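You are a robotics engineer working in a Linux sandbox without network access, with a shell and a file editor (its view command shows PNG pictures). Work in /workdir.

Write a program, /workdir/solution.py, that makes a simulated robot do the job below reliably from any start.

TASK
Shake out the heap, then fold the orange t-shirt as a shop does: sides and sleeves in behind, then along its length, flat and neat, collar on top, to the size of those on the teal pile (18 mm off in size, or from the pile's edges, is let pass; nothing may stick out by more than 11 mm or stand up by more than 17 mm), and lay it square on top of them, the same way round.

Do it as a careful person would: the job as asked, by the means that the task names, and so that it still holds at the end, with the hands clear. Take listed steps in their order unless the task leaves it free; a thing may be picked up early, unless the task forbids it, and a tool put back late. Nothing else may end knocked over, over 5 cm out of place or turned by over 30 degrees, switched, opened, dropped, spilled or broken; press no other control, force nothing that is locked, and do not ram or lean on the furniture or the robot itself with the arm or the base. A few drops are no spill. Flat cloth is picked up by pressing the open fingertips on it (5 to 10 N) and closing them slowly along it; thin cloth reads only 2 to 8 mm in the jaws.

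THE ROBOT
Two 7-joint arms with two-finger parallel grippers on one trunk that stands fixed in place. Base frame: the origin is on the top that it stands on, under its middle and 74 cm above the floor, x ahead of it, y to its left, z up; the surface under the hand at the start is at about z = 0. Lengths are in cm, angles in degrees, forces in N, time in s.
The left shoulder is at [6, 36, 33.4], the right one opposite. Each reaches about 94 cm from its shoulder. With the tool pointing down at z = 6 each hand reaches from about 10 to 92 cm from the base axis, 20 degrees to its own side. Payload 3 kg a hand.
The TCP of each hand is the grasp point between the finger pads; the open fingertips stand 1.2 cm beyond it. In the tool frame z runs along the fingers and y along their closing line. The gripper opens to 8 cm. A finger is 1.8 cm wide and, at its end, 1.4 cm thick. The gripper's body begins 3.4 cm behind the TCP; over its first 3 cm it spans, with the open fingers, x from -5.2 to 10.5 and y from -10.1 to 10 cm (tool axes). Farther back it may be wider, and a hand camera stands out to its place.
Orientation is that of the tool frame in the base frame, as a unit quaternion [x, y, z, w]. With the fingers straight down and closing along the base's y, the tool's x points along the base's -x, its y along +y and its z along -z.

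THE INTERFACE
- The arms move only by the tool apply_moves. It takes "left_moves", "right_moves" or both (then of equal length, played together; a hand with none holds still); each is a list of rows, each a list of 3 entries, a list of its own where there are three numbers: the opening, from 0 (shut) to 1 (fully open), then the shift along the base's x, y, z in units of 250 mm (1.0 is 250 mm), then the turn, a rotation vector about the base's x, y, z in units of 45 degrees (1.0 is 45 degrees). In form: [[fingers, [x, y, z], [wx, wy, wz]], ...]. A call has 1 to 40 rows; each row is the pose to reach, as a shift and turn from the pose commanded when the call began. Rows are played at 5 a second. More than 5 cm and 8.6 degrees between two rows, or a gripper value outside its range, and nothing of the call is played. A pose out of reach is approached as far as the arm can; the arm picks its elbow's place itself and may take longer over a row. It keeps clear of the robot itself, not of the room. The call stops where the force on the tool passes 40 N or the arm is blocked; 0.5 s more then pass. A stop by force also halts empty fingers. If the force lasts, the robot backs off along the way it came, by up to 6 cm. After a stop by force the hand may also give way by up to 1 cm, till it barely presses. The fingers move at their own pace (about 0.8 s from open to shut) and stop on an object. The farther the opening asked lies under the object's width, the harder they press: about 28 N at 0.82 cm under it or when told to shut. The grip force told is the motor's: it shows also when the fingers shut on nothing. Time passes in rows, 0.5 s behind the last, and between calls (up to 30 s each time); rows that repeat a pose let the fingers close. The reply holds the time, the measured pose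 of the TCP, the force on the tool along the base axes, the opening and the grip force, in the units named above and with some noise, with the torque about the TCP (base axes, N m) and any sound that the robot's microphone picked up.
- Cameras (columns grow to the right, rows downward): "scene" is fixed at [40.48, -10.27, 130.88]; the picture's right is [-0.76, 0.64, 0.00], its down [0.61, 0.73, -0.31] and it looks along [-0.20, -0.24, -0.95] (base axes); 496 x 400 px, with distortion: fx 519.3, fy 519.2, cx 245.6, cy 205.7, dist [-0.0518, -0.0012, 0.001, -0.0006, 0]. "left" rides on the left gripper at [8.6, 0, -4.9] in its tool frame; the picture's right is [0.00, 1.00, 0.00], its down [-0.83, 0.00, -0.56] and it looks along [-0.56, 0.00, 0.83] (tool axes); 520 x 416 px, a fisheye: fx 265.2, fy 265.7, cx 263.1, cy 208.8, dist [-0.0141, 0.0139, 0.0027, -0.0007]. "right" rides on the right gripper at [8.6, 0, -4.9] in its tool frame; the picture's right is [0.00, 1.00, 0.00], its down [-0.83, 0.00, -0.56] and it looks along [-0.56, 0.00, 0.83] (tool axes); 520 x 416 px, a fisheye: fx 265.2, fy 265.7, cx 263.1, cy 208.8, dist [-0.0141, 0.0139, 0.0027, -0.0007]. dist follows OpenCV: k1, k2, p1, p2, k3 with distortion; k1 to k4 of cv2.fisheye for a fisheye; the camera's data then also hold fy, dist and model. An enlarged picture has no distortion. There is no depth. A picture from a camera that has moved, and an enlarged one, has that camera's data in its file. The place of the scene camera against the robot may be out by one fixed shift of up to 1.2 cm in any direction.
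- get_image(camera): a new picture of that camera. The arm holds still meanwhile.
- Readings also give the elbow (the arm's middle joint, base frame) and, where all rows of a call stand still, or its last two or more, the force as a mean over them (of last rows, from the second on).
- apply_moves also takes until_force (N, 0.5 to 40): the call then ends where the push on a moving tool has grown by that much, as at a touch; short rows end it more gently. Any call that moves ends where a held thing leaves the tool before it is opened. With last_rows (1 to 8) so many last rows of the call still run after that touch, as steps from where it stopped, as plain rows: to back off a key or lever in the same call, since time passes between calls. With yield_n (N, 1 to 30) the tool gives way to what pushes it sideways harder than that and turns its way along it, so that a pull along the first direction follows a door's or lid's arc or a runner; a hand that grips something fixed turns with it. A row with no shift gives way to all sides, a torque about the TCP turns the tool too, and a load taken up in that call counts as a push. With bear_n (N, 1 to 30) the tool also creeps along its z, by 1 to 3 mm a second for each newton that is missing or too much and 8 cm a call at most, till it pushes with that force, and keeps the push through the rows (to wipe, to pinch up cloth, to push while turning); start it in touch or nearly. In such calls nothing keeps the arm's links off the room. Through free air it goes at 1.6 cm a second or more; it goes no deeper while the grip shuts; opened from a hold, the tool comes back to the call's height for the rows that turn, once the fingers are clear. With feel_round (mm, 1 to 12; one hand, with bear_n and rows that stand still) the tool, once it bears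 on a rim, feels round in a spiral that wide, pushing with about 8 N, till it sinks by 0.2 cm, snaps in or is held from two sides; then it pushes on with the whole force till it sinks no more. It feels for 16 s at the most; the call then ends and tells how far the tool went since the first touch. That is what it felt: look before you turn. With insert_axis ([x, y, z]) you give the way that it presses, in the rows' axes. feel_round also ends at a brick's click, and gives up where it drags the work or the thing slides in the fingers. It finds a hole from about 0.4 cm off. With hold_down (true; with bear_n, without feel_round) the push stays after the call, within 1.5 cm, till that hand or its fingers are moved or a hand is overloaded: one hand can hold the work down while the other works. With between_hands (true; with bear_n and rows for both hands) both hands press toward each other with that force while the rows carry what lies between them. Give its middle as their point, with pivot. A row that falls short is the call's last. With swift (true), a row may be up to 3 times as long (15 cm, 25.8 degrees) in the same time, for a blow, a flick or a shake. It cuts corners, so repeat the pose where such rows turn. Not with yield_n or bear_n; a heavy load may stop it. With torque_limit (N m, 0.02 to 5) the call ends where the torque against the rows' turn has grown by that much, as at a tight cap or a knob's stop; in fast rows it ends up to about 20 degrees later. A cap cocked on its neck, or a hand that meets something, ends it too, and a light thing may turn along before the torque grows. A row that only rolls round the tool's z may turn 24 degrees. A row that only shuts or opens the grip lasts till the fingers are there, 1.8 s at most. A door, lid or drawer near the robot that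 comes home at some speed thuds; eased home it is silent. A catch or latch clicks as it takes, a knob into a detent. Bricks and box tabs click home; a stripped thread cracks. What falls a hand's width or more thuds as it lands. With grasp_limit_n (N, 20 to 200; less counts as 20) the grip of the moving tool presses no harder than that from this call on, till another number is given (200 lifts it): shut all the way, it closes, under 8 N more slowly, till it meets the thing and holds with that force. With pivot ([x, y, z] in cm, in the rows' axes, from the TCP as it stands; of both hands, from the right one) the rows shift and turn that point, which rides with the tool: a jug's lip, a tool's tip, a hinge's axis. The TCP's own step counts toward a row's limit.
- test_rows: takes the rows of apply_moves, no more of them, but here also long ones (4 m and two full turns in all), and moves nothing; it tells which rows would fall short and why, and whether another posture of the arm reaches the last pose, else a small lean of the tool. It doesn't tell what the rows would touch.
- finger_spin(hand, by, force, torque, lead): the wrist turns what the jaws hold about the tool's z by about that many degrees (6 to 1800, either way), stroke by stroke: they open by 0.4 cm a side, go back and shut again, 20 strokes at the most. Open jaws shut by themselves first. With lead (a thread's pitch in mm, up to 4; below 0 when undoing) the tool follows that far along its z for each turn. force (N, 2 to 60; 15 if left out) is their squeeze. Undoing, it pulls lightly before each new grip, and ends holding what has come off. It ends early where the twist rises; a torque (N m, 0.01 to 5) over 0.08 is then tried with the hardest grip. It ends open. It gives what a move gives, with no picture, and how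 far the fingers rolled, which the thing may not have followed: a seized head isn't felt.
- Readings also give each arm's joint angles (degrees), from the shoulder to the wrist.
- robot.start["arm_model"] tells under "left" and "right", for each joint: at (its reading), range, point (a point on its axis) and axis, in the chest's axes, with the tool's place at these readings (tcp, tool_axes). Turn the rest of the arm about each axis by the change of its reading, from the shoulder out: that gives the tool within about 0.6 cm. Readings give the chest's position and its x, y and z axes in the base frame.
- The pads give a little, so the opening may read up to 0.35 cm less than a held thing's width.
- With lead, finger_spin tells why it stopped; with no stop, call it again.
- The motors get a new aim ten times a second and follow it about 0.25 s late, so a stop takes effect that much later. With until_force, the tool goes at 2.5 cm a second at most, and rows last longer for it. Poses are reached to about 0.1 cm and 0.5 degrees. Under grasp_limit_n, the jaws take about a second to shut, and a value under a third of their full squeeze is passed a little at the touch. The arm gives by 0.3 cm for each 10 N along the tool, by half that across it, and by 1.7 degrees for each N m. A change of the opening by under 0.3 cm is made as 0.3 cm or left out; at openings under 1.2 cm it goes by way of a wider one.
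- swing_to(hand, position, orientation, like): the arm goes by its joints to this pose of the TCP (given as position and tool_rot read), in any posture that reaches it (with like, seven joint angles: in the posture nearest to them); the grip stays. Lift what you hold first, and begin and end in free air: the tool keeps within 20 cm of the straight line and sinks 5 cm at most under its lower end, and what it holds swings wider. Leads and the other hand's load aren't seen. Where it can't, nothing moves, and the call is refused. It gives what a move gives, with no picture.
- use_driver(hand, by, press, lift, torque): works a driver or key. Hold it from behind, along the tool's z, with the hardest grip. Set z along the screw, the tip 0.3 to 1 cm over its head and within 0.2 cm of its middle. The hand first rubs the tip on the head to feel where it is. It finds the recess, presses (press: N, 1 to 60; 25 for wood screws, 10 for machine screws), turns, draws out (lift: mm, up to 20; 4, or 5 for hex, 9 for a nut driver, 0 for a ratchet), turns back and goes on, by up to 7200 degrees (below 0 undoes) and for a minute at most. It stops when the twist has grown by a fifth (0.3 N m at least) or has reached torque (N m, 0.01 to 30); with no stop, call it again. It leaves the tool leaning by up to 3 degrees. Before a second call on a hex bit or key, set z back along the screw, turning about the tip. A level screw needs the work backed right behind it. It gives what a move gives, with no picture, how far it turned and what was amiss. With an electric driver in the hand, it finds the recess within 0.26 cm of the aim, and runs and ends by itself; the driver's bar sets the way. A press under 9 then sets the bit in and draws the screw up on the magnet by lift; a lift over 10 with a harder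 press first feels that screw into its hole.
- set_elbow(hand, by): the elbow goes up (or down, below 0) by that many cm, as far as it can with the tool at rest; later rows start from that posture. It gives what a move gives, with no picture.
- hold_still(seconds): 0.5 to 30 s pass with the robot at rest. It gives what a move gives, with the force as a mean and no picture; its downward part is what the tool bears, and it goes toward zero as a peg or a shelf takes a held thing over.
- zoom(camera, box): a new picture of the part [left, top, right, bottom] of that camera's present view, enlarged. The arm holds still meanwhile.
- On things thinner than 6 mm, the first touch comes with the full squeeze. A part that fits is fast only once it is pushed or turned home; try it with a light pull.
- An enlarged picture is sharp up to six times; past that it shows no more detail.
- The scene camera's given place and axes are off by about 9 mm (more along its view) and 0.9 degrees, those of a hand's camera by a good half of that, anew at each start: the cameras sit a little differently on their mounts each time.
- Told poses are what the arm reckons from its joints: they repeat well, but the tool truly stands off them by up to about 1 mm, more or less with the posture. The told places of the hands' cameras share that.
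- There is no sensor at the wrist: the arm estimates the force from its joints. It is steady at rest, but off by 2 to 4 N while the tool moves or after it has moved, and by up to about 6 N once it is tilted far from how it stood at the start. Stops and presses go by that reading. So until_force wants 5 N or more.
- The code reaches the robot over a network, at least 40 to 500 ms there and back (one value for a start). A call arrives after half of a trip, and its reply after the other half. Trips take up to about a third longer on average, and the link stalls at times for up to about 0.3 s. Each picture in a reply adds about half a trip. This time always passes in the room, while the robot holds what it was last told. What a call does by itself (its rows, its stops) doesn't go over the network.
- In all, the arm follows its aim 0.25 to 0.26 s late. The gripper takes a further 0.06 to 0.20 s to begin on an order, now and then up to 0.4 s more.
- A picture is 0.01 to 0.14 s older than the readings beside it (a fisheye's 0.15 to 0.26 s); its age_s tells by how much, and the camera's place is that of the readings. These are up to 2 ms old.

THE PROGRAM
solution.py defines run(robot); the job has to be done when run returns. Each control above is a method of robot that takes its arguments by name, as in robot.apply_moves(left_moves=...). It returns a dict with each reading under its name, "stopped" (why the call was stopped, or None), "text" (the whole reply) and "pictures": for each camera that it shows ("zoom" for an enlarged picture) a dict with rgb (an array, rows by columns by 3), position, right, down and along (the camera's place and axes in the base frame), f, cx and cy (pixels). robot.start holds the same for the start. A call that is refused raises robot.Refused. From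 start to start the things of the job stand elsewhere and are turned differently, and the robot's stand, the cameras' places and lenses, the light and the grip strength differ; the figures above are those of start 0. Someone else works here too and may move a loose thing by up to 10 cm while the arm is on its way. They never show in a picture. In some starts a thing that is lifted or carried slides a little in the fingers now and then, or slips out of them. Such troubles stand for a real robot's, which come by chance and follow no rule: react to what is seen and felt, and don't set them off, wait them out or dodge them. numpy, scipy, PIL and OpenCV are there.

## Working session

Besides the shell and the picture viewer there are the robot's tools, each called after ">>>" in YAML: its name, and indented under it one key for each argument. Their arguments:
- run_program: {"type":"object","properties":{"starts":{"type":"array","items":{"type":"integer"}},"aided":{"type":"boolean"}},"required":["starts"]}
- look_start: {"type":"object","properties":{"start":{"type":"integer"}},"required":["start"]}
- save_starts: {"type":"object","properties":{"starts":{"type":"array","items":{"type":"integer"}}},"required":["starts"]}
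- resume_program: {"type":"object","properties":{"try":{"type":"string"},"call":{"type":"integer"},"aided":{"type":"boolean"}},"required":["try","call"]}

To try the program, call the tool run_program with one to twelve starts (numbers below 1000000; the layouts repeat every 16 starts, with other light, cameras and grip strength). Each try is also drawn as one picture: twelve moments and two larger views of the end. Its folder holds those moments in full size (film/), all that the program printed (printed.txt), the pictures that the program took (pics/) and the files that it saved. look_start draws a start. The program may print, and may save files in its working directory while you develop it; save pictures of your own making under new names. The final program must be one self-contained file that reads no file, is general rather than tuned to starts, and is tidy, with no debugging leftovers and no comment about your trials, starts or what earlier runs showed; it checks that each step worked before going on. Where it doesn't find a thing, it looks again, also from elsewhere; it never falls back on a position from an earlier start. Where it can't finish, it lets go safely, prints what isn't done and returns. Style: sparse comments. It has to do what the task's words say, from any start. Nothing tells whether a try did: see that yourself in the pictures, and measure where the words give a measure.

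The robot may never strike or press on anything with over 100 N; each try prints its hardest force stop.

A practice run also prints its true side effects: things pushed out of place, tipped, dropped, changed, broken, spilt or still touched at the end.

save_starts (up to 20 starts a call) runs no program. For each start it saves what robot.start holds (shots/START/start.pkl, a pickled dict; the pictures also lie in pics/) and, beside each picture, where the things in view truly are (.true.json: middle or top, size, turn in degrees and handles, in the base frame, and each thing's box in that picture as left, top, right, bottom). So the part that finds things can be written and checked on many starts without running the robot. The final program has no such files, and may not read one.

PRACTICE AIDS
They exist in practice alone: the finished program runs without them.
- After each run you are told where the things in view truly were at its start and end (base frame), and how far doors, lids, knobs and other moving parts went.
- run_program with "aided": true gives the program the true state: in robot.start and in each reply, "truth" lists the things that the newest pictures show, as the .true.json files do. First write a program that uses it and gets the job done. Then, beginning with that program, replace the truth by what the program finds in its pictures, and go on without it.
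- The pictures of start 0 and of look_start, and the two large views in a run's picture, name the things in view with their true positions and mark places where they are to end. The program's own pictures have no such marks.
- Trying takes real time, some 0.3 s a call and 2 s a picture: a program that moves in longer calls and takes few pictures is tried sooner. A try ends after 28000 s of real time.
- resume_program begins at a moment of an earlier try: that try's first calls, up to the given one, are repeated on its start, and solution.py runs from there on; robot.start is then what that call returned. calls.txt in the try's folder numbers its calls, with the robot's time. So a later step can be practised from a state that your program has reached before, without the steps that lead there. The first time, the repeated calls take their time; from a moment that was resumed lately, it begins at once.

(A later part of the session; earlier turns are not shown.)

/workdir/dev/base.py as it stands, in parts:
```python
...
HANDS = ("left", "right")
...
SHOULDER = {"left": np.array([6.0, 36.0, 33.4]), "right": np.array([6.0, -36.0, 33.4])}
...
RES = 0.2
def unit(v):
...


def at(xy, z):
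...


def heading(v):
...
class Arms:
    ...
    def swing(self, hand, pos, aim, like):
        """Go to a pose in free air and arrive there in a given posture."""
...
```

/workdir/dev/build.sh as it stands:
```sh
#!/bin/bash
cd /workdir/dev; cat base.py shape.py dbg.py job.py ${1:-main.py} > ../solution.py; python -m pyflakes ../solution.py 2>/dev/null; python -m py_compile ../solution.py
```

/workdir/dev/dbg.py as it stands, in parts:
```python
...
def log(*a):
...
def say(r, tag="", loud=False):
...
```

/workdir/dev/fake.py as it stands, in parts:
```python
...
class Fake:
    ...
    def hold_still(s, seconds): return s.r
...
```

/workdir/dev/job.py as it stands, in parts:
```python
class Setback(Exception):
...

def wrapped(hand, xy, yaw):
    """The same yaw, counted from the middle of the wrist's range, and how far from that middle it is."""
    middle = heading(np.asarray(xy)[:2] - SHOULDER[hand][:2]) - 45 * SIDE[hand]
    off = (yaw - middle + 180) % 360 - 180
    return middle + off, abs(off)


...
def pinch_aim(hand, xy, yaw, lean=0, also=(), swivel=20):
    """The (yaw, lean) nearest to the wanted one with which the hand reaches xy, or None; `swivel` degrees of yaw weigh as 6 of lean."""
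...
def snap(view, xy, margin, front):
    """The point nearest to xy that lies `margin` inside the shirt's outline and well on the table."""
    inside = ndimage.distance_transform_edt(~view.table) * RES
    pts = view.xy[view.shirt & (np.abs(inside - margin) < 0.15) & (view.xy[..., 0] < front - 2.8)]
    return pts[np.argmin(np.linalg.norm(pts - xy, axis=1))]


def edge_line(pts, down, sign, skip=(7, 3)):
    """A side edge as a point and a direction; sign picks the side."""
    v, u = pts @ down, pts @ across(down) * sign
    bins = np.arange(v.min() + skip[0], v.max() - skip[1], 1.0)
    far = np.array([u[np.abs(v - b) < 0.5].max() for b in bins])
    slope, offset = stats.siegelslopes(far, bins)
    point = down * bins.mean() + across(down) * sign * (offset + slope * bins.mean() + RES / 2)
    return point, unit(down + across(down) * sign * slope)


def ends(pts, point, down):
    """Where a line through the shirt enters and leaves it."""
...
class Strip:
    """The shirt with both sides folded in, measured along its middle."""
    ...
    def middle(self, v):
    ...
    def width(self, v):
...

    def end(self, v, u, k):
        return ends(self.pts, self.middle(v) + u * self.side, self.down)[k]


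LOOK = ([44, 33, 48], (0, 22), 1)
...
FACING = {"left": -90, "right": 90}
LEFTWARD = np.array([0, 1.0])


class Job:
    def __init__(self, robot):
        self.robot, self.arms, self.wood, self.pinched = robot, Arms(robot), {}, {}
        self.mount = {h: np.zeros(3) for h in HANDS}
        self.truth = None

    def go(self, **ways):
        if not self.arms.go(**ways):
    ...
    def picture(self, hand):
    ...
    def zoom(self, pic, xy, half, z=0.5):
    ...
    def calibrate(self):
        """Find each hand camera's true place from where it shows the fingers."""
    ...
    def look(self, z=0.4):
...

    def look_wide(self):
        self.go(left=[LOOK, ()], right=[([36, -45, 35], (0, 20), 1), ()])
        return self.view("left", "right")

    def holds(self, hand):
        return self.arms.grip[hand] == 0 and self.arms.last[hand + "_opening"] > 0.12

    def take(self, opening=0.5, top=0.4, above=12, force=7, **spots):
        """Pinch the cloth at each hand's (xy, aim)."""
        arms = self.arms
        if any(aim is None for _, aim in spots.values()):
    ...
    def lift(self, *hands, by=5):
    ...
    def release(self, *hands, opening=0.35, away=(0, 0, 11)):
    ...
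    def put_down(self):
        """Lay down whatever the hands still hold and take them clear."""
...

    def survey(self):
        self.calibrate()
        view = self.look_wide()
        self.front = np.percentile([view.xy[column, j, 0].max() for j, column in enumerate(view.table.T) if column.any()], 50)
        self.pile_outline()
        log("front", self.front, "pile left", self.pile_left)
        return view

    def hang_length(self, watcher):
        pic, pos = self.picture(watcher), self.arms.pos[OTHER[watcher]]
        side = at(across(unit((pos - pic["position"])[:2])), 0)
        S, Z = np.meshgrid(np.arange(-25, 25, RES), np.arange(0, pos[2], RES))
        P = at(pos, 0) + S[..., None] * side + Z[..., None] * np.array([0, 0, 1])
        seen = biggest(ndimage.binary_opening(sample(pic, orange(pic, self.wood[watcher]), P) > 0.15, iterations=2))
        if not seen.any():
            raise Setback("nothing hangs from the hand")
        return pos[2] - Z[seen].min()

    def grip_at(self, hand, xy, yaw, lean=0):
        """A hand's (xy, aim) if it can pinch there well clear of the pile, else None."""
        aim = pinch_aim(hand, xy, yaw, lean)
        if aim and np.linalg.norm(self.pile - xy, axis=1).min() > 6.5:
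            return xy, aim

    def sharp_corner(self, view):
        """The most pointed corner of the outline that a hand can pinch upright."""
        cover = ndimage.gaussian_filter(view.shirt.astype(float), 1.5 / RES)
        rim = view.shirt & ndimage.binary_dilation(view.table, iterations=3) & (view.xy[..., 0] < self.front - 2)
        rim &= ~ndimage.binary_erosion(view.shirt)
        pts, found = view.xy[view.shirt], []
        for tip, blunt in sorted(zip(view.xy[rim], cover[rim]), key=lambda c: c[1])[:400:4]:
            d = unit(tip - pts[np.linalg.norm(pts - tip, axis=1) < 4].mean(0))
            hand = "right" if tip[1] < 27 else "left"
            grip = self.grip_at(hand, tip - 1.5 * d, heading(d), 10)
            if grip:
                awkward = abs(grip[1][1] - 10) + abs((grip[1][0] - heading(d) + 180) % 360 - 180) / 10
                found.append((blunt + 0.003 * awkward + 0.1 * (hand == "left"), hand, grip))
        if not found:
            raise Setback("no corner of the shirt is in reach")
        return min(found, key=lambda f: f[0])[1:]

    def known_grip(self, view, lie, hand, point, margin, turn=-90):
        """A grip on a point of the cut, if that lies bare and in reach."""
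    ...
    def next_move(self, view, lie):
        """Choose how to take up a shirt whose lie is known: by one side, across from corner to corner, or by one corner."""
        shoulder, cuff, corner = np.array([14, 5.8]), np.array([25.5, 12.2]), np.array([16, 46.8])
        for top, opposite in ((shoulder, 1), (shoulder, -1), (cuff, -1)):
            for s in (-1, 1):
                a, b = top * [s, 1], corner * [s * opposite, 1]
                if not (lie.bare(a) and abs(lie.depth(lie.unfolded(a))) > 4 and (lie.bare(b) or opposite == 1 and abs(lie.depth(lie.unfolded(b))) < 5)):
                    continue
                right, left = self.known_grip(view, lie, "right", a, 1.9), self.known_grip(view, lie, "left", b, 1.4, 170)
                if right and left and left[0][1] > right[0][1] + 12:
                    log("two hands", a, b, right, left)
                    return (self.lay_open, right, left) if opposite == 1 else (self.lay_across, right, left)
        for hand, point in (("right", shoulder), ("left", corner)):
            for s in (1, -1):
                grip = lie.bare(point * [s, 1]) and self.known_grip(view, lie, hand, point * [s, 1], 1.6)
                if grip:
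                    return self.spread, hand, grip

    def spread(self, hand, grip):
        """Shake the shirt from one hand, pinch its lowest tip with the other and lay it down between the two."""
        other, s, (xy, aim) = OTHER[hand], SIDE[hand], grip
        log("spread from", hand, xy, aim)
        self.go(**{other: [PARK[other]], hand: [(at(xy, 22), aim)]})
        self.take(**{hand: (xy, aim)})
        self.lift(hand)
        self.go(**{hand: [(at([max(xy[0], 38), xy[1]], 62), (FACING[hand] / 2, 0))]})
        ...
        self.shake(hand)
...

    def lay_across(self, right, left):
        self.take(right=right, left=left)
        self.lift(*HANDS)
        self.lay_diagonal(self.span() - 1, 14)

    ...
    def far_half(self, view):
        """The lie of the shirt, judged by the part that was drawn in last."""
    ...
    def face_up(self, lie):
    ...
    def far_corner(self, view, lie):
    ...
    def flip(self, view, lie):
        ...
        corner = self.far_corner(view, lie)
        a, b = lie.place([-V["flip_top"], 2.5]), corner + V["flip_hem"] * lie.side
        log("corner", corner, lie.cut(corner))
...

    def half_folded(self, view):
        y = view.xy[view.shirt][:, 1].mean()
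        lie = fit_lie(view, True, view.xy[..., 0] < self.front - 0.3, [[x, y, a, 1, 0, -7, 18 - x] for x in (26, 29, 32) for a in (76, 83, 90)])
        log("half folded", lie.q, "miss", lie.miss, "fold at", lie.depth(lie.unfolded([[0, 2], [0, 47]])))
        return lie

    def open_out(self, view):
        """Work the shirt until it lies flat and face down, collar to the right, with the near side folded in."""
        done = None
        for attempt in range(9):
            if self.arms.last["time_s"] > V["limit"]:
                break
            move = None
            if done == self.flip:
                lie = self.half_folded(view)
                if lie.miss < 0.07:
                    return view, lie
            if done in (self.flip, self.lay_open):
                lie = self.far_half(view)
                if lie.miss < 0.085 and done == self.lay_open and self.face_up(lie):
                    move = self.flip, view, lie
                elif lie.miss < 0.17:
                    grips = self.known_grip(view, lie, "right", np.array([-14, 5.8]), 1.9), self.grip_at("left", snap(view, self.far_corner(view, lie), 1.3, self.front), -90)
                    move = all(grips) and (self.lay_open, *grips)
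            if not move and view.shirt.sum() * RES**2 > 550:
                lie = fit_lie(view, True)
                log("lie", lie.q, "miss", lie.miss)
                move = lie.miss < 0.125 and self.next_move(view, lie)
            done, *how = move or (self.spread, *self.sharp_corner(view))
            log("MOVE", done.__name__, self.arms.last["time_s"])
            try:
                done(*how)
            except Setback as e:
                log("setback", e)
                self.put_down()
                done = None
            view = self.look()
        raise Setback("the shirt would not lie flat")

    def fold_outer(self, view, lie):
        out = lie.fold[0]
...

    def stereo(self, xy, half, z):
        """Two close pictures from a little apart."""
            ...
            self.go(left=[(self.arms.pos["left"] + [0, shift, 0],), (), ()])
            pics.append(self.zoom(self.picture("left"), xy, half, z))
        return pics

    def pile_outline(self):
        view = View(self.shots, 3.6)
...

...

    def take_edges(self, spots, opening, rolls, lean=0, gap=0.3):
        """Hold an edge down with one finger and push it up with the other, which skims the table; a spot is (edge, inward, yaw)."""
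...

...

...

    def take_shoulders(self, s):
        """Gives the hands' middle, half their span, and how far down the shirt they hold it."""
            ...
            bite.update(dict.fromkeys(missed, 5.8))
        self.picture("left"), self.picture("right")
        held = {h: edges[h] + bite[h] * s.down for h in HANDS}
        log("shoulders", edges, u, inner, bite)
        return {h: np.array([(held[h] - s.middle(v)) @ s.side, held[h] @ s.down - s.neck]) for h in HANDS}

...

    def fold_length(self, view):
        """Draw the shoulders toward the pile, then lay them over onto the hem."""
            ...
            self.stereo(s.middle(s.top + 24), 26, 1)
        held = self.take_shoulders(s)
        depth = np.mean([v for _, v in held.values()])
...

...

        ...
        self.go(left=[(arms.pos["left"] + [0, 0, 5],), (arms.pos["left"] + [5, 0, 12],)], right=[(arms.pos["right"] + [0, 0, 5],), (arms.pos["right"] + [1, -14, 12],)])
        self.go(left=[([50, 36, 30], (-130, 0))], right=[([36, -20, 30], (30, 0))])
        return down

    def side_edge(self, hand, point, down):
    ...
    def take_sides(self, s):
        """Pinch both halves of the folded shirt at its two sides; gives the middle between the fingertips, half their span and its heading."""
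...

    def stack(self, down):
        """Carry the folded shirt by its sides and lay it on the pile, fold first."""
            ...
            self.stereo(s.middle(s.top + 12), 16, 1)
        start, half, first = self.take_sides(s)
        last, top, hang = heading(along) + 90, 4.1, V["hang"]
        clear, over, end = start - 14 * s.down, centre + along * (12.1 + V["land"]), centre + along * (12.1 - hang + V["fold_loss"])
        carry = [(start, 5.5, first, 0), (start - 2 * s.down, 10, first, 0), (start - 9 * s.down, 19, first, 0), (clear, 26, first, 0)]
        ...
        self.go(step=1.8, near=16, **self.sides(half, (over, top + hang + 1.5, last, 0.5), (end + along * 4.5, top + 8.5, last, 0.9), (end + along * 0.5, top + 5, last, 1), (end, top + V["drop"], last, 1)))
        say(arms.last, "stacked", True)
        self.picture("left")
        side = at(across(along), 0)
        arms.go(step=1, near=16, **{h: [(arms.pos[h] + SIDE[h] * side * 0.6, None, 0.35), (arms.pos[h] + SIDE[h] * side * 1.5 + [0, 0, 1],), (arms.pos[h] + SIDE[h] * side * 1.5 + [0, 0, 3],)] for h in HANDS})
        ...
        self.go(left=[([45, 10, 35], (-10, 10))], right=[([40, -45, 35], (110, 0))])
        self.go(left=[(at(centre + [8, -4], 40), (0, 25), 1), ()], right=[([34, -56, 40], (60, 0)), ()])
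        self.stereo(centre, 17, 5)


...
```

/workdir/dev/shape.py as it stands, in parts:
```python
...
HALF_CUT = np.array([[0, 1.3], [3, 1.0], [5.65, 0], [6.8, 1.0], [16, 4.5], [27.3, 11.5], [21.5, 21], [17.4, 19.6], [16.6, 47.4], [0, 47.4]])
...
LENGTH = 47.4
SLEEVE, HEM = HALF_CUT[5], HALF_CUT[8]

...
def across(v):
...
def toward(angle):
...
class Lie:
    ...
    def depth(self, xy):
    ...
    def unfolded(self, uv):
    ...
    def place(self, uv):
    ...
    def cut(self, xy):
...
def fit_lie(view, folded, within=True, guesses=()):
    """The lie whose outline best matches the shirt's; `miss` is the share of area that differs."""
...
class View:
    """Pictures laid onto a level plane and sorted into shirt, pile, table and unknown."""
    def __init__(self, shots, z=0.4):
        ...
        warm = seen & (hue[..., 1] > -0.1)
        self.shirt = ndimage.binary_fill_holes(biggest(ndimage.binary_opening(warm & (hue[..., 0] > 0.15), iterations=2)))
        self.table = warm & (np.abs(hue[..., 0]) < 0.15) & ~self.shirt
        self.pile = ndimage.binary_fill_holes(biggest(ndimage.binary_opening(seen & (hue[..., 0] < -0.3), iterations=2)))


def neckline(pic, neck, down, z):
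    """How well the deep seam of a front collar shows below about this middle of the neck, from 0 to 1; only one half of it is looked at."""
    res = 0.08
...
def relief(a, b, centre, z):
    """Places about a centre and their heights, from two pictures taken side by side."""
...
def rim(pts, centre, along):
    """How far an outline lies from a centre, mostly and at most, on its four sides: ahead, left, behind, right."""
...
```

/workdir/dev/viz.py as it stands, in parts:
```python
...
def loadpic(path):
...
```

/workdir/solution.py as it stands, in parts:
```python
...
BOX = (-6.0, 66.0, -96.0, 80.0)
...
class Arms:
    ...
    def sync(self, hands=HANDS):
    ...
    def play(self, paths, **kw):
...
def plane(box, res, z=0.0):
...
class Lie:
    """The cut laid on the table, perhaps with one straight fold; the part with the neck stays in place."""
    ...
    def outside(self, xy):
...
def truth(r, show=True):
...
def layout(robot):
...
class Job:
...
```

```bash
cd /workdir/dev; python - <<'EOF'
import re
s=open('job.py').read()
def rep(a,b,n=1):
    global s
    assert s.count(a)==n,(s.count(a),a)
    s=s.replace(a,b)
def between(a,b,new):
    global s
    i=s.index(a); j=s.index(b,i); s=s[:i]+new+s[j:]

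rep('''    pts = view.xy[view.shirt & (np.abs(inside - margin) < 0.15) & (view.xy[..., 0] < front - 2.8)]
''','''    pts = view.xy[view.shirt & (np.abs(inside - margin) < 0.15) & (view.xy[..., 0] < front - 2.8)]
    expect(len(pts), "the shirt's outline is not as expected")
''')
rep('''    pass


def wrapped''','''    pass


def expect(fine, otherwise):
    if not fine:
        raise Setback(otherwise)


def wrapped''')
rep('''    far = np.array([u[np.abs(v - b) < 0.5].max() for b in bins])
''','''    expect(len(bins) > 3, "the shirt's outline is not as expected")
    far = np.array([u[np.abs(v - b) < 0.5].max() for b in bins])
''')
rep('''        self.truth = None

''','''        self.pile_left = 0
        self.truth = None

    def late(self):
        return self.arms.last["time_s"] - self.robot.start["time_s"] > V["limit"]

    def insist(self, fine, otherwise):
        """A flaw is a reason to start over for as long as there is time for that."""
        expect(fine or self.late(), otherwise)

''')
between('    def look_wide(self):','    def holds(','''    def look_wide(self):
        """Look over the whole table with both hands, and from other places if the shirt does not show."""
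        for left, right in ((LOOK[0], [36, -45, 35]), ([46, 5, 50], [42, -62, 48]), ([48, 55, 50], [46, -22, 50])):
            self.go(left=[(left, *LOOK[1:]), ()], right=[(right, (0, 20), 1), ()])
            view = self.view("left", "right")
            if view.area() > 120:
                return view
        raise Setback("the shirt is nowhere to be seen")

''')
between('    def survey(self):','    def hang_length(','''    def survey(self):
        self.calibrate()
        view = self.look_wide()
        self.front = np.median([view.xy[column, j, 0].max() for j, column in enumerate(view.table.T) if column.any()])
        self.find_pile(np.median(view.xy[view.pile][:, 1]) if view.pile.any() else 0)
        log("front", self.front, "pile left", self.pile_left)
        return view

    def find_pile(self, y):
        """Measure the pile from above: its middle, its size and the way from its collar to its fold."""
        for shift in (12, 2, 26, -10):
            self.go(left=[([42, max(y + shift, -22), 46], (0, 22), 1), ()])
            view = self.view("left", z=2.8)
            pts = view.xy[view.pile].astype(np.float32)
            if not len(pts):
                continue
            centre, size, angle = cv2.minAreaRect(pts)
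            along = toward(angle + 90 * (size[1] > size[0]))
            close = self.zoom(self.shots[0][0], centre, 16, 4)
            scores = [neckline(close, centre - max(size) / 2 * d, d, 4) for d in (along, -along)]
            log("pile", np.array(centre), np.array(size), heading(along * np.sign(scores[0] - scores[1])) + 90, np.array(scores) * 10)
            if 18 < min(size) and max(size) < 28 and len(pts) * RES**2 > 0.9 * np.prod(size) and abs(scores[0] - scores[1]) > 0.2:
                self.centre, self.along = np.array(centre), along * np.sign(scores[0] - scores[1])
                self.width, self.length = min(size) + 0.55, max(size) + 0.8
                self.pile, self.pile_left = pts[::7], pts[:, 1].max()
                return
        raise Setback("the teal pile is nowhere to be seen")

''')
rep('''        if not found:
            raise Setback("no corner of the shirt is in reach")
        return min(found, key=lambda f: f[0])[1:]
''','''        return min(found, key=lambda f: f[0])[1:] if found else None

    def any_grip(self, view):
        """A hand, a grip and its height: on a corner of the shirt, else on a part that lies on the pile."""
        corner = self.sharp_corner(view)
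        if corner:
            return *corner, 0.4
        view = View(self.shots, PILE_TOP + 1.5)
        pts = view.xy[ndimage.binary_erosion(view.shirt, iterations=10)]
        pts = pts[np.all(np.abs((pts - self.centre) @ np.c_[self.along, across(self.along)]) < [self.length / 2 - 2.5, self.width / 2 - 2.5], 1)]
        expect(len(pts), "no corner of the shirt is in reach")
        xy = pts[np.argmax(pts @ (across(self.along) - self.along))]
        return "right", (xy, pinch_aim("right", xy, heading(self.along) + 90)), PILE_TOP + 1.6
''')
rep('''    def spread(self, hand, grip):''','''    def spread(self, hand, grip, top=0.4):''')
rep('''        self.take(**{hand: (xy, aim)})
        self.lift(hand)''','''        self.take(top=top, **{hand: (xy, aim)})
        self.lift(hand)''')
rep('''        log("spread from", hand, xy, aim)
''','''        log("spread from", hand, xy, aim, top)
        expect(aim, "the cloth lies out of reach")
''')
rep('self.known_grip(view, lie, "right", a, 1.9), self.known_grip(view, lie, "left", b, 1.4, 170)','self.known_grip(view, lie, "right", a, 1.3), self.known_grip(view, lie, "left", b, 1.3, 170)')
rep('np.array([-14, 5.8]), 1.9)','np.array([-14, 5.8]), 1.3)')
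rep('''        self.take(right=right, left=left)
        self.lift(*HANDS)
        turn =''','''        self.take(0.46, right=right, left=left)
        self.lift(*HANDS)
        turn =''')
rep('''        a, b = lie.place([-V["flip_top"], 2.5]), corner + V["flip_hem"] * lie.side''','''        a, b = lie.place([V["flip_top"] - self.width / 2, 2.5]), corner + (HEM[0] - self.width / 2 - V["flip_hem"]) * lie.side''')
between('    def half_folded(self','    def stereo(self','''    def half_folded(self, view):
        """The lie of the shirt if it is flat with the near side folded in, else None."""
        y = view.xy[view.shirt][:, 1].mean()
        lie = fit_lie(view, True, view.xy[..., 0] < self.front - 0.3, [[x, y, a, 1, 0, -7, 18 - x] for x in (26, 29, 32) for a in (76, 83, 90)])
        folds = lie.depth(lie.unfolded([[0, 2], [0, LENGTH]])) - self.width / 2
        gaps = [np.linalg.norm(view.xy[view.shirt] - p, axis=1).min() for p in lie.place([NECK, NECK * [-1, 1], HEM * [-1, 1]])]
        log("half folded", lie.q, "miss", round(lie.miss * 1000), "fold at", folds + self.width / 2, "gaps", np.array(gaps))
        if lie.miss < 0.04 and max(gaps[:2]) < 0.8 and gaps[2] < 1.3 and np.all(np.abs(folds + 0.8) < 1.6) or lie.miss < 0.07 and self.late():
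            return lie

    def open_out(self, view):
        """Work the shirt until it lies flat and face down, collar to the right, with the near side folded in."""
        done = None
        for _ in range(10):
            move = None
            if done == self.flip and (lie := self.half_folded(view)):
                return view, lie
            if done in (self.flip, self.lay_open):
                lie = self.far_half(view)
                if lie.miss < 0.085 and done == self.lay_open and self.face_up(lie):
                    move = self.flip, view, lie
                elif lie.miss < 0.17:
                    grips = self.known_grip(view, lie, "right", np.array([-14, 5.8]), 1.3), self.grip_at("left", snap(view, self.far_corner(view, lie), 1.3, self.front), -90)
                    move = all(grips) and (self.lay_open, *grips)
            if not move and view.area() > 550:
                lie = fit_lie(view, True)
                log("lie", lie.q, "miss", lie.miss)
                move = lie.miss < 0.125 and self.next_move(view, lie)
            done, *how = move or (self.spread, *self.any_grip(view))
            log("MOVE", done.__name__, self.arms.last["time_s"])
            try:
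                done(*how)
            except Setback as why:
                print("Taking the shirt up anew:", why)
                log("setback", why)
                self.put_down()
                done = None
            view = self.look()
        raise Setback("the shirt would not lie flat")

    def fold_outer(self, view, lie):
        """Turn the far side in by its sleeve and its hem."""
        out = lie.fold[0]
        down = across(out)
        pts = view.xy[view.shirt]
        seam = lie.place([[-u, 4.5 + 0.62 * (u - 16)] for u in np.arange(25, 17, -0.25)])
        along = unit(seam[0] - seam[-1])
        inward = across(along)
        sleeve = ends(pts, seam[np.argmax(seam[:, 0] < self.front - 2)], inward)[0]
        hem = ends(pts, self.far_corner(view, lie) - V["corner_in"] * down, -out)[0]
        log("sleeve", sleeve, lie.cut(sleeve), lie.depth(sleeve), "hem", hem, lie.cut(hem), lie.depth(hem))
        yaw = {"left": heading(-down), "right": heading(along)}
        self.go(right=[(at(sleeve, 12), (yaw["right"], 0), 0.35)], left=[(at(hem, 12), (yaw["left"], 0), 0.4)])
        self.take_edges({"left": (hem, -out, yaw["left"])}, 3.2, (5.5, 6.5), gap=0.8)
        if not self.holds("left"):
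            self.take(0.45, above=4, left=(hem - 1.2 * out, (yaw["left"], 0)))
        self.take(0.325, above=6, right=(sleeve + 0.9 * inward, (yaw["right"], 0)))
        sleeve, hem = sleeve + 2.2 * inward, hem - 2.4 * out
        flap = {"right": lie.depth(sleeve) - self.width + V["slim_top"], "left": lie.depth(hem) - self.width + V["slim_hem"]}

        def arc(xy, flap, gather, steps):
            fold, back = xy - flap * out, flap - gather
            while np.linalg.norm(fold - back * out - SHOULDER["left"][:2]) < 20.5:
                back -= 0.2
            return [at(fold + k * (flap if k > 0 else back) * out, z) for k, z in steps]

        right = arc(sleeve, flap["right"], 2.2, ((0.65, 6), (0.1, 9.5), (-0.55, 9), (-1, 7.5)))
        left = arc(hem, flap["left"], V["hem_gather"], [(k, 1.6 + z * flap["left"]) for k, z in ((0.5, 0.6), (0, 0.9), (-0.6, 0.72), (-1, 0.46))])
        turn = 2 * (heading(down) - yaw["right"])
        self.go(step=2.5, turn=8.4, left=[(p,) for p in left], right=[(p, (yaw["right"] + turn * share, 0)) for p, share in zip(right, (0.15, 0.5, 0.85, 1))])
        say(self.arms.last, "outer")
        self.release(*HANDS, opening=0.55, away=[2, -3, 4])
        s = Strip(self.look(0.9), LEFTWARD)
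        top, bottom = s.width(s.top + 4) - self.width, s.width(s.bottom - 2) - self.width
        log("strip", s.width(s.top + 4), s.width(s.bottom - 2), "length", s.bottom - s.top, "heading", heading(s.down), "ends", s.middle(s.top), s.middle(s.bottom), "bulge", s.bulge())
        if V["stereo"]:
            self.stereo(s.middle(s.top + 24), 26, 1)
        expect(max(abs(top), abs(bottom), abs(s.bottom - s.top - LENGTH), s.bulge()) < 5, "the far side did not fold in")
        self.insist(-2.8 < top < 0.3 and -4 < bottom < 0.3 and s.bottom - s.top > LENGTH - 0.8 and s.bulge() < 1.3, "the sides did not fold in evenly")
        return s

''')
between('    def pile_outline(self','    def take_edges(','')
rep('''    def end(self, v, u, k):''','''    def bulge(self):
        return max((sign * (self.pts - point) @ across(along)).max() for sign, (point, along) in zip((1, -1), self.edges))

    def end(self, v, u, k):''')
between('    def fold_length(self, view):','        held = self.take_shoulders(s)','''    def fold_length(self, s):
        """Draw the shoulders toward the pile, then lay them over onto the hem."""
''')
rep('''        self.picture("left"), self.picture("right")
        held = {h: edges''','''        held = {h: edges''')
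rep('''right=[([36, -20, 30], (30, 0))])
        return down
''','''right=[([36, -28, 30], (30, 0))])
        return self.folded(down)

    def folded(self, down):
        """Measure the folded shirt where it lies."""
        self.arms.swing("left", [42, self.centre[1] + 12, 46], (0, 22), [-35, -17, 0, 113, 1, 106, 4])
        self.find_pile(self.centre[1])
        view = View(self.shots, 1.4)
        expect(view.area() > 300, "the folded shirt is not where it was")
        s = Strip(view, down, (2.5, 6))
        s.fold = np.median([s.end(s.top + 3, u, 0) @ s.down for u in np.linspace(-9, 9, 7)])
        usual, most = rim(s.pts, s.middle(s.fold), -s.down)
        s.length = most[2]
        log("bundle", s.width(s.top + 2), s.width(s.top + 17), s.bottom - s.fold, heading(s.down), s.middle(s.fold), "usual", usual, "most", most)
        if V["stereo"]:
            self.stereo(s.middle(s.top + 12), 16, 1)
        expect(abs(s.length - self.length) < 5, "the shirt did not fold along its length")
        self.insist(-2 < most[1] + most[3] - self.width < 1.5 and np.all((most - usual)[[0, 1, 3]] < 1.2) and -3 < s.length - self.length < 1.8, "the halves did not meet evenly")
        return s
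''')
between('    def stack(self, down):','        start, half, first = self.take_sides(s)','''    def stack(self, s):
        """Carry the folded shirt by its sides and lay it on the pile, fold first."""
        arms, along = self.arms, self.along
        centre = self.centre - V["aside"] * across(along)
''')
rep('last, top, hang = heading(along) + 90, 4.1, V["hang"]','last, top, hang = heading(along) + 90, PILE_TOP, V["hang"]')
rep('centre + along * (12.1 + V["land"]), centre + along * (12.1 - hang + V["fold_loss"])','centre + along * (self.length / 2 + V["land"]), centre + along * (self.length / 2 + V["land"] - hang + V["fold_loss"])')
rep('''        self.picture("left"), self.picture("right")
        if not all(self.holds(h) for h in HANDS):
            raise Setback("the shirt slipped from the fingers")
''','''        expect(all(self.holds(h) for h in HANDS), "the shirt slipped from the fingers")
''')
rep('''        say(arms.last, "stacked", True)
        self.picture("left")
''','''        say(arms.last, "stacked", True)
''')
i=s.index('        self.go(left=[(at(centre + [8, -4], 40)')
s=s[:i]+'''
    def flaws(self):
        """What is amiss with the shirt on the pile, seen from above."""
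        centre, along = self.centre, self.along
        self.go(left=[(at(centre + [8, -4], 40), (0, 25), 1), ()], right=[([34, -56, 40], (60, 0)), ()])
        pics = self.stereo(centre, 17, PILE_TOP + 1)
        view = View(self.shots, PILE_TOP + 1.6)
        if view.area() < 300:
            return ["the shirt is not on the pile"]
        usual, most = rim(view.xy[view.shirt], centre, along)
        xy, heights = relief(*pics, centre, PILE_TOP + 2.4)
        out = (xy - centre) @ np.array([along, across(along), -along, -across(along)]).T
        heights = heights[np.all(out < usual - [0.8, 0.8, 1.5, 0.8], -1)]
        pile = np.array([self.length, self.width] * 2) / 2
        collar = neckline(pics[0], centre - most[2] * along, along, PILE_TOP + 2)
        log("END usual", usual, "most", most, "h50", np.median(heights), "max", heights.max(), "neck", collar)
        checks = {"its size is off": max(np.abs((most - pile).reshape(2, 2).sum(0))) > 1.8,
                  "it is not square on the pile": max(np.abs(most - pile)) > 1.8,
                  "a part sticks out": max(most - usual) > V["out"],
                  "a part stands up": heights.max() - np.median(heights) > V["up"],
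                  "its collar does not show where the pile's does": collar < 0.65}
        return [flaw for flaw, found in checks.items() if found]

    def work(self):
        """Gives what is left undone."""
        view = self.survey()
        while True:
            try:
                self.stack(self.fold_length(self.fold_outer(*self.open_out(view))))
                flaws = self.flaws()
            except Setback as why:
                self.put_down()
                flaws = [str(why)]
            if not flaws or self.late():
                return flaws
            print("Starting over:", "; ".join(flaws))
            log("REDO", flaws)
            view = self.look()


V = dict(pull=2.0, hem_open=(4.3, 4.8, 5.3), hem_bite=3.5, hem_rolls=(4.5, 5.5), hem_both=0.2, flip_top=0.15, flip_hem=0.45, corner_in=1.8, slim_top=1.3, slim_hem=2.1, hem_gather=0.6, peek=0,
         drop=2.8, drag=14, inset_u=2.6, shoulder_open=3.8, shoulder_rolls=(4.5, 5.5), over=2.1, aside=0.3, out=1.6, up=2.3,
         roll_left=40, roll_right=6, hang=16.5, side_open=(3.9, 4.6, 5.2), both=0.5, spread=0.0, land=-0.9, fold_loss=1.0, stereo=1, limit=340)
'''
rep('''            pics.append(self.zoom(self.picture("left"), xy, half, z))
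''','''            self.shots = [(self.picture("left"), self.wood["left"])]
            pics.append(self.zoom(self.shots[0][0], xy, half, z))
''')
rep('LEFTWARD = np.array([0, 1.0])\n','LEFTWARD = np.array([0, 1.0])\nPILE_TOP = 4.1\n')
open('job.py','w').write(s)
t=open('shape.py').read()
t=t.replace("SLEEVE, HEM = HALF_CUT[5], HALF_CUT[8]","NECK, HEM = HALF_CUT[2], HALF_CUT[8]")
t=t.replace('''iterations=2)))


def neckline''','''iterations=2)))

    def area(self):
        return self.shirt.sum() * RES**2


def neckline''')
open('shape.py','w').write(t)
EOF
grep -n "SLEEVE\|HALF_TOP\|HALF_HEM" *.py | grep -v "job_0\|job_old\|shape_0"; grep -n "def area" shape.py; grep -n 'land\|fold_loss' job_043.py | cut -c1-220
```

```text
142:    def area(self):
671:        clear, over, end = start - 14 * s.down, centre + along * (12.1 + V["land"]), centre + along * (12.1 - hang + V["fold_loss"])
696:         roll_left=40, roll_right=6, hang=16.3, side_open=(3.9, 4.6, 5.2), both=0.5, spread=0.0, land=0.0, fold_loss=1.0, stereo=1, limit=230)
```

```bash
cd /workdir/dev; cat > main.py <<'EOF'


class Late(Exception):
    pass


def press(job, force, hold):
    arms, along = job.arms, job.along
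    for side, a in ((1, 8), (1, 0.5), (-1, 0.5), (-1, 8)):
        xy = job.centre + along * a + side * (job.width / 2 - 1.6) * across(along)
        job.go(left=[(at(xy, PILE_TOP + 7.5), (heading(along) - 90, 0), 0.32)])
        arms.play({"left": [(at(xy, z), arms.rot["left"], 0.32) for z in np.arange(PILE_TOP + 6.5, PILE_TOP + 1.5, -0.5)]}, until_force=force)
        say(arms.last, "press")
        if hold:
            job.robot.hold_still(seconds=hold)
        arms.sync(["left"])
        job.go(left=[(at(xy, PILE_TOP + 7.5),)])


def run(robot):
    k = layout(robot)
    log("layout", k)
    job = Job(robot)
    look = job.look

    def limited(*a):
        if job.arms.last["time_s"] > 470:
            raise Late()
        return look(*a)
    job.look = limited
    try:
        flaws = job.work()
        log("RESULT", flaws)
        print(flaws)
        if job.arms.last["time_s"] < 400 and job.truth["top_z"] > 6:
            if k not in (9, 13):
                press(job, (10, 22)[k % 2], 2 * (k % 4 > 1))
                log("RESULT2", job.flaws())
            if k in (9, 13):
                job.spread(*job.any_grip(job.look()))
                job.look()
    except (Setback, Late) as e:
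        print("setback", e)
        log("SETBACK", e)
        for h in HANDS:
            job.picture(h)
    except Exception:
        import traceback
        print("CRASH")
        log(traceback.format_exc())
EOF
cat > dry_head.py <<'EOF'


def pretend(job):
    global View
    xy = plane(BOX, RES)[..., :2]
    def lie(q): return Lie(q).outside(xy.reshape(-1, 2)).reshape(xy.shape[:2]) < 0
    def rect(x0, x1, y0, y1): return (xy[..., 0] > x0) & (xy[..., 0] < x1) & (xy[..., 1] > y0) & (xy[..., 1] < y1)
    L = Lie([25, 33, 130, 1, 0]); a, b = L.unfolded([[27.3, 11.5], [-16.6, 47.4]]); n = across(unit(b - a)); n *= np.sign(n @ (L.origin - a))
    def stage(k):
        y = getattr(job, "pile_left", 0) + 4.5; yh = max(y + 18, 28)
        return dict(survey=lambda: rect(28, 40, -75, -65), spread=lambda: rect(33, 43, 18, 33), diag=lambda: lie([25, 33, 130, 1, 0, heading(n), (a - L.q[:2]) @ n]), lay_open=lambda: lie([31.5, 36, 88, 1, 0]),
                    flip=lambda: lie([27.6, 36.5, 83, 1, 0, -7, -10.2]), fold_outer=lambda: lie([27.6, 36.5, 83, 1, 0, -7, -10.2]) & (Lie([27.6, 36.5, 83, 1, 0, -7, -10.2]).depth(xy) < 20.5),
                    fold_length=lambda: rect(27.5, 48.5, yh - 20, yh + 4), stack=lambda: np.all(np.abs((xy - job.centre) @ np.c_[job.along, across(job.along)]) < [12, 10.7], -1))[k]()
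    cur = ["survey"]
    def wrap(name):
        f = getattr(job, name)
        def g(*a, **k):
            cur[0] = name; r = f(*a, **k)
            if name == "spread": cur[0] = "diag"
            return r
        g.__name__ = name
        setattr(job, name, g)
    for k in ("spread", "lay_open", "flip", "fold_outer", "fold_length", "stack"): wrap(k)
    Real = View
    class View(Real):
        def __init__(v, shots, z=0.4):
            Real.__init__(v, shots, z)
            top = (xy[..., 0] < 52.3) & (xy[..., 1] < 71) & (xy[..., 1] > -88)
            v.shirt = stage(cur[0]) & top; v.table = top & ~v.shirt & ~v.pile
    job.hem_half = lambda down: (np.array([37.3, max(job.pile_left + 22.5, 28) + 0.0]), down)
    job.side_edge = lambda h, p, d: p
    V["both"] = V["hem_both"] = -1; V["stereo"] = 0; V["up"] = 99
    f = job.flaws
    job.flaws = lambda: (f(), setattr(job, "truth", {"top_z": 8}), [])[2]
    job.hang_length = lambda w: 53; job.face_up = lambda l: True
    job.holds = lambda h: job.arms.grip[h] == 0
    def pinch(hands, force): job.arms.play({h: [(job.arms.pos[h], job.arms.rot[h], 0)] for h in hands})
    job.arms.pinch = pinch
    t = job.tighten
    job.tighten = lambda most: t(most * 0.45)
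EOF
cat > mkdry.sh <<'EOF'
cd /workdir/dev; (cat dry_head.py; sed 's/^    job = Job(robot)$/    job = Job(robot); pretend(job)/' main.py) > dry.py; ./build.sh dry.py
EOF
chmod +x mkdry.sh; ./mkdry.sh; cat > smoke.py <<'EOF'
import sys,os; sys.path.insert(0,'/workdir/dev'); os.makedirs('/tmp/w',exist_ok=True); os.chdir('/tmp/w')
import fake, numpy as np, viz
for k in map(int,sys.argv[1:] or [0]):
    ns={}; exec(open('/workdir/solution.py').read(),ns)
    ns['mount_error']=lambda *a: np.zeros(3)
    ns['layout']=lambda r:k; ns['LOG']=open('log.txt','w')
    r=fake.Fake(k); r.set_elbow=lambda **k: r.r
    r.start['pictures']['right']=r.start['pictures']['left']=viz.loadpic(os.environ.get('PIC','/workdir/runs/017_start0/pics/002_left.png')); ns['run'](r); print(k,'time',round(r.r['time_s']))
EOF
ls ../runs/043_start32/pics; PIC=$(ls ../runs/043_start32/pics/*_left.png | tail -n 12 | head -1); echo $PIC
```

```text
000_left.json
000_left.png
000_right.json
000_right.png
000_scene.json
000_scene.png
002_left.json
002_left.png
003_right.json
003_right.png
006_left.json
006_left.png
007_right.json
007_right.png
019_left.json
019_left.png
023_left.json
023_left.png
047_left.json
047_left.png
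069_left.json
069_left.png
070_zoom.json
070_zoom.png
094_left.json
094_left.png
103_left.json
103_left.png
106_left.json
106_left.png
107_zoom.json
107_zoom.png
109_left.json
109_left.png
110_zoom.json
110_zoom.png
118_left.json
118_left.png
119_right.json
119_right.png
122_left.json
122_left.png
123_right.json
123_right.png
125_left.json
125_left.png
126_right.json
126_right.png
134_left.json
134_left.png
135_zoom.json
135_zoom.png
137_left.json
137_left.png
138_zoom.json
138_zoom.png
140_left.json
140_left.png
141_zoom.json
141_zoom.png
145_left.json
145_left.png
152_right.json
152_right.png
159_left.json
159_left.png
160_right.json
160_right.png
162_left.json
162_left.png
169_left.json
169_left.png
170_zoom.json
170_zoom.png
172_left.json
172_left.png
173_zoom.json
173_zoom.png
../runs/043_start32/pics/109_left.png
```

```bash
cd /workdir/dev; cat > smoke.py <<'EOF'
import sys,os; sys.path.insert(0,'/workdir/dev'); os.makedirs('/tmp/w',exist_ok=True); os.chdir('/tmp/w')
import fake, numpy as np, viz
D='/workdir/runs/043_start32/pics/'
for k in map(int,sys.argv[1:] or [0]):
    ns={}; exec(open('/workdir/solution.py').read(),ns)
    ns['mount_error']=lambda *a: np.zeros(3)
    ns['layout']=lambda r:k; ns['LOG']=open('log.txt','w')
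    r=fake.Fake(0); r.set_elbow=lambda **k: r.r
    def pic(camera):
        p=viz.loadpic(D+'134_left.png'); p['position']=p['position']+[0,(r.r['left_position'][1]%1)*0.01+1e-3*r.r['time_s'],0]
        return dict(r.r,pictures={camera:p})
    def zoom(camera,box):
        p=viz.loadpic(D+'135_zoom.png'); p['position']=p['position']+[0,1e-4*r.r['time_s'],0]
        return {'pictures':{'zoom':p}}
    r.get_image=pic; r.zoom=zoom
    ns['run'](r); print(k,'time',round(r.r['time_s']))
EOF
python smoke.py 0 9; cut -c1-200 /tmp/w/log.txt | grep -v joints | tail -70
```

```text
[]
0 time 253
[]
9 time 280
posture left [30.2, 18.8, 4.9, 99.6, -1.8, 61.6, 35.6]
swing real 3 sim 98.2 L [44.0, 33.0, 48.0] 8.0 [0.0, 0.0, 0.0] R [38.0, -38.0, 38.0] 8.0 [0.0, 0.0, 0.0] 
posture right [6.2, -56.6, -23.6, 163.3, -20.5, 72.2, -0.7]
swing real 3 sim 98.2 L [44.0, 33.0, 48.0] 8.0 [0.0, 0.0, 0.0] R [38.0, -38.0, 38.0] 8.0 [0.0, 0.0, 0.0] 
far half [31.5, 36.0, 88.1, 1.0, 0.0] miss 0.0
MOVE flip 98.2
corner [48.7, 58.9] [-16.4, 47.2]
flip grips [41.4, 16.2] [43.3, 59.2] {'right': (np.float64(87.5537201270336), np.float64(0.0)), 'left': (np.float64(-2.4462798729664), 0)}
down real 3 sim 103.6 L [43.2, 58.0, 1.5] 4.3 [0.0, 0.0, 0.0] R [41.4, 16.2, 12.4] 4.0 [0.0, 0.0, 0.0] 
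edge real 3 sim 105.8 L [43.2, 56.5, 1.5] 0.4 [0.0, 0.0, 0.0] R [41.4, 16.2, 12.4] 4.0 [0.0, 0.0, 0.0] 
pinch 0.50 7 real 3 sim 108.4 L [43.2, 56.5, 1.5] 0.4 [0.0, 0.0, 0.0] R [41.4, 16.2, 2.1] 0.4 [0.0, 0.0, 0.0] 
lifted real 3 sim 109.8 L [43.2, 56.5, 6.5] 0.4 [0.0, 0.0, 0.0] R [41.4, 16.2, 7.1] 0.4 [0.0, 0.0, 0.0] 
span 38.59
taut 40.59 [0.0]
shaken real 3 sim 117.6 L [49.0, 57.6, 45.0] 0.4 [0.0, 0.0, 0.0] R [49.0, 17.0, 45.0] 0.4 [0.0, 0.0, 0.0] 
laid real 3 sim 123.8 L [21.5, 57.3, 3.0] 0.4 [0.0, 0.0, 0.0] R [16.5, 17.0, 3.0] 0.4 [0.0, 0.0, 0.0] 
posture left [30.2, 18.8, 4.9, 99.6, -1.8, 61.6, 35.6]
swing real 3 sim 131.8 L [44.0, 33.0, 48.0] 8.0 [0.0, 0.0, 0.0] R [38.0, -38.0, 38.0] 8.0 [0.0, 0.0, 0.0] 
posture right [6.2, -56.6, -23.6, 163.3, -20.5, 72.2, -0.7]
swing real 3 sim 131.8 L [44.0, 33.0, 48.0] 8.0 [0.0, 0.0, 0.0] R [38.0, -38.0, 38.0] 8.0 [0.0, 0.0, 0.0] 
half folded [27.6, 36.5, 83.1, 1.0, -0.0, -6.9, -10.2] miss 1 fold at [10.2, 10.2] gaps [0.2, 0.1, 0.0]
sleeve [50.0, 19.6] [-24.3, 9.6] 34.46 hem [46.9, 56.2] [-16.7, 45.6] 26.96
down real 5 sim 137.4 L [46.2, 56.3, 1.5] 3.2 [0.0, 0.0, 0.0] R [50.0, 19.6, 12.0] 2.8 [0.0, 0.0, 0.0] 
edge real 5 sim 139.6 L [45.3, 56.4, 1.5] 0.4 [0.0, 0.0, 0.0] R [50.0, 19.6, 12.0] 2.8 [0.0, 0.0, 0.0] 
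pinch 0.33 7 real 5 sim 142.2 L [45.3, 56.4, 1.5] 0.4 [0.0, 0.0, 0.0] R [49.6, 20.4, 2.1] 0.4 [0.0, 0.0, 0.0] 
outer real 5 sim 146.2 L [34.6, 57.7, 4.0] 0.4 [0.0, 0.0, 0.0] R [24.9, 24.5, 7.5] 0.4 [0.0, 0.0, 0.0] 
posture left [30.2, 18.8, 4.9, 99.6, -1.8, 61.6, 35.6]
swing real 5 sim 154.0 L [44.0, 33.0, 48.0] 8.0 [0.0, 0.0, 0.0] R [38.0, -38.0, 38.0] 8.0 [0.0, 0.0, 0.0] 
posture right [6.2, -56.6, -23.6, 163.3, -20.5, 72.2, -0.7]
swing real 5 sim 154.0 L [44.0, 33.0, 48.0] 8.0 [0.0, 0.0, 0.0] R [38.0, -38.0, 38.0] 8.0 [0.0, 0.0, 0.0] 
strip 20.6 20.6 length 47.38 heading 83.03 ends [24.8, 13.0] [30.5, 60.1] bulge -0.04
swing real 5 sim 154.0 L [50.0, 33.0, 18.0] 8.0 [0.0, 0.0, 0.0] R [38.0, -38.0, 38.0] 8.0 [0.0, 0.0, 0.0] 
swing real 5 sim 154.0 L [50.0, 33.0, 18.0] 8.0 [0.0, 0.0, 0.0] R [30.0, 8.0, 20.0] 8.0 [0.0, 0.0, 0.0] 
down real 5 sim 158.0 L [33.0, 14.8, 1.6] 3.8 [0.0, 0.0, 0.0] R [17.2, 16.6, 1.6] 3.8 [0.0, 0.0, 0.0] 
edge real 5 sim 160.2 L [33.2, 16.0, 1.6] 0.4 [0.0, 0.0, 0.0] R [17.3, 17.8, 1.6] 0.4 [0.0, 0.0, 0.0] 
up real 5 sim 161.4 L [33.2, 16.0, 4.1] 0.4 [0.0, 0.0, 0.0] R [17.3, 17.8, 4.1] 0.4 [0.0, 0.0, 0.0] 
shoulders {'right': array([17.27277909, 15.06443811]), 'left': array([32.57757975, 13.32940692])} 7.7 7.7 {'left': 3.5, 'right': 3.5}
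held {'left': array([-7.70112251,  4.28886657]), 'right': array([7.70112251, 4.15431229])}
folded real 5 sim 173.2 L [45.2, 26.8, 3.4] 0.4 [0.0, 0.0, 0.0] R [29.9, 25.0, 3.4] 0.4 [0.0, 0.0, 0.0] 
swing real 5 sim 179.0 L [42.0, 2.5, 46.0] 2.8 [0.0, 0.0, 0.0] R [36.0, -28.0, 30.0] 2.8 [0.0, 0.0, 0.0] 
pile [32.5, -9.3] [20.8, 23.5] 71.56 [3.4, 10.0]
bundle 21.1 21.1 23.81 90.05 [38.0, 8.0] usual [0.1, 10.5, 23.9, 10.5] most [0.1, 10.5, 23.9, 10.5]
down real 6 sim 187.4 L [47.1, 24.5, 1.8] 3.9 [0.0, 0.0, 0.0] R [34.0, -4.0, 28.0] 4.0 [0.0, 0.0, 0.0] 
edge real 6 sim 189.6 L [46.0, 24.5, 1.9] 0.4 [0.0, 0.0, 0.0] R [34.0, -4.0, 28.0] 4.0 [0.0, 0.0, 0.0] 
up real 6 sim 190.8 L [46.0, 24.5, 3.9] 0.4 [0.0, 0.0, 0.0] R [34.0, -4.0, 28.0] 4.0 [0.0, 0.0, 0.0] 
down real 6 sim 196.8 L [45.6, 24.5, 5.2] 0.4 [0.0, 0.0, 0.0] R [28.9, 24.5, 1.8] 3.9 [0.0, 0.0, 0.0] 
edge real 6 sim 199.0 L [45.6, 24.5, 5.2] 0.4 [0.0, 0.0, 0.0] R [30.0, 24.5, 1.9] 0.4 [0.0, 0.0, 0.0] 
up real 6 sim 200.2 L [45.6, 24.5, 5.2] 0.4 [0.0, 0.0, 0.0] R [30.0, 24.5, 3.9] 0.4 [0.0, 0.0, 0.0] 
over real 6 sim 207.0 L [45.7, -5.2, 26.0] 0.4 [0.0, 0.0, 0.0] R [40.6, -20.7, 26.0] 0.4 [0.0, 0.0, 0.0] 
stacked real 6 sim 211.2 L [31.0, -0.3, 6.9] 0.4 [0.0, 0.0, 0.0] R [25.9, -15.6, 6.9] 0.4 [0.0, 0.0, 0.0] 
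END usual [12.1, 10.8, 12.1, 10.8] most [12.1, 10.8, 12.1, 10.8] h50 67.77 max 144.8 neck 1.0
RESULT []
posture left [30.2, 18.8, 4.9, 99.6, -1.8, 61.6, 35.6]
swing real 7 sim 225.2 L [44.0, 33.0, 48.0] 8.0 [0.0, 0.0, 0.0] R [38.0, -38.0, 38.0] 8.0 [0.0, 0.0, 0.0] 
posture right [6.2, -56.6, -23.6, 163.3, -20.5, 72.2, -0.7]
swing real 7 sim 225.2 L [44.0, 33.0, 48.0] 8.0 [0.0, 0.0, 0.0] R [38.0, -38.0, 38.0] 8.0 [0.0, 0.0, 0.0] 
spread from right [26.0, 1.4] (np.float64(71.56499481201172), np.float64(0.0)) 5.7
pinch 0.50 7 real 8 sim 233.2 L [42.0, 52.0, 45.0] 8.0 [0.0, 0.0, 0.0] R [26.0, 1.4, 7.4] 0.4 [0.0, 0.0, 0.0] 
lifted real 8 sim 234.6 L [42.0, 52.0, 45.0] 8.0 [0.0, 0.0, 0.0] R [26.0, 1.4, 12.4] 0.4 [0.0, 0.0, 0.0] 
length 53
tail [33.7, 32.6] [34.9, 31.3]
pinch 0.55 7 real 9 sim 252.0 L [34.9, 31.3, 2.1] 0.4 [0.0, 0.0, 0.0] R [38.0, 6.0, 29.0] 0.4 [0.0, 0.0, 0.0] 
span 43
taut 51.0 [0.0, 0.0, 0.0, 0.0]
shaken real 9 sim 266.0 L [49.0, 62.0, 45.0] 0.4 [0.0, 0.0, 0.0] R [49.0, 11.0, 45.0] 0.4 [0.0, 0.0, 0.0] 
laid real 9 sim 272.2 L [22.0, 61.7, 3.0] 0.4 [0.0, 0.0, 0.0] R [16.5, 11.0, 3.0] 0.4 [0.0, 0.0, 0.0] 
posture left [30.2, 18.8, 4.9, 99.6, -1.8, 61.6, 35.6]
swing real 9 sim 280.2 L [44.0, 33.0, 48.0] 8.0 [0.0, 0.0, 0.0] R [38.0, -38.0, 38.0] 8.0 [0.0, 0.0, 0.0] 
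posture right [6.2, -56.6, -23.6, 163.3, -20.5, 72.2, -0.7]
swing real 9 sim 280.2 L [44.0, 33.0, 48.0] 8.0 [0.0, 0.0, 0.0] R [38.0, -38.0, 38.0] 8.0 [0.0, 0.0, 0.0] 
```

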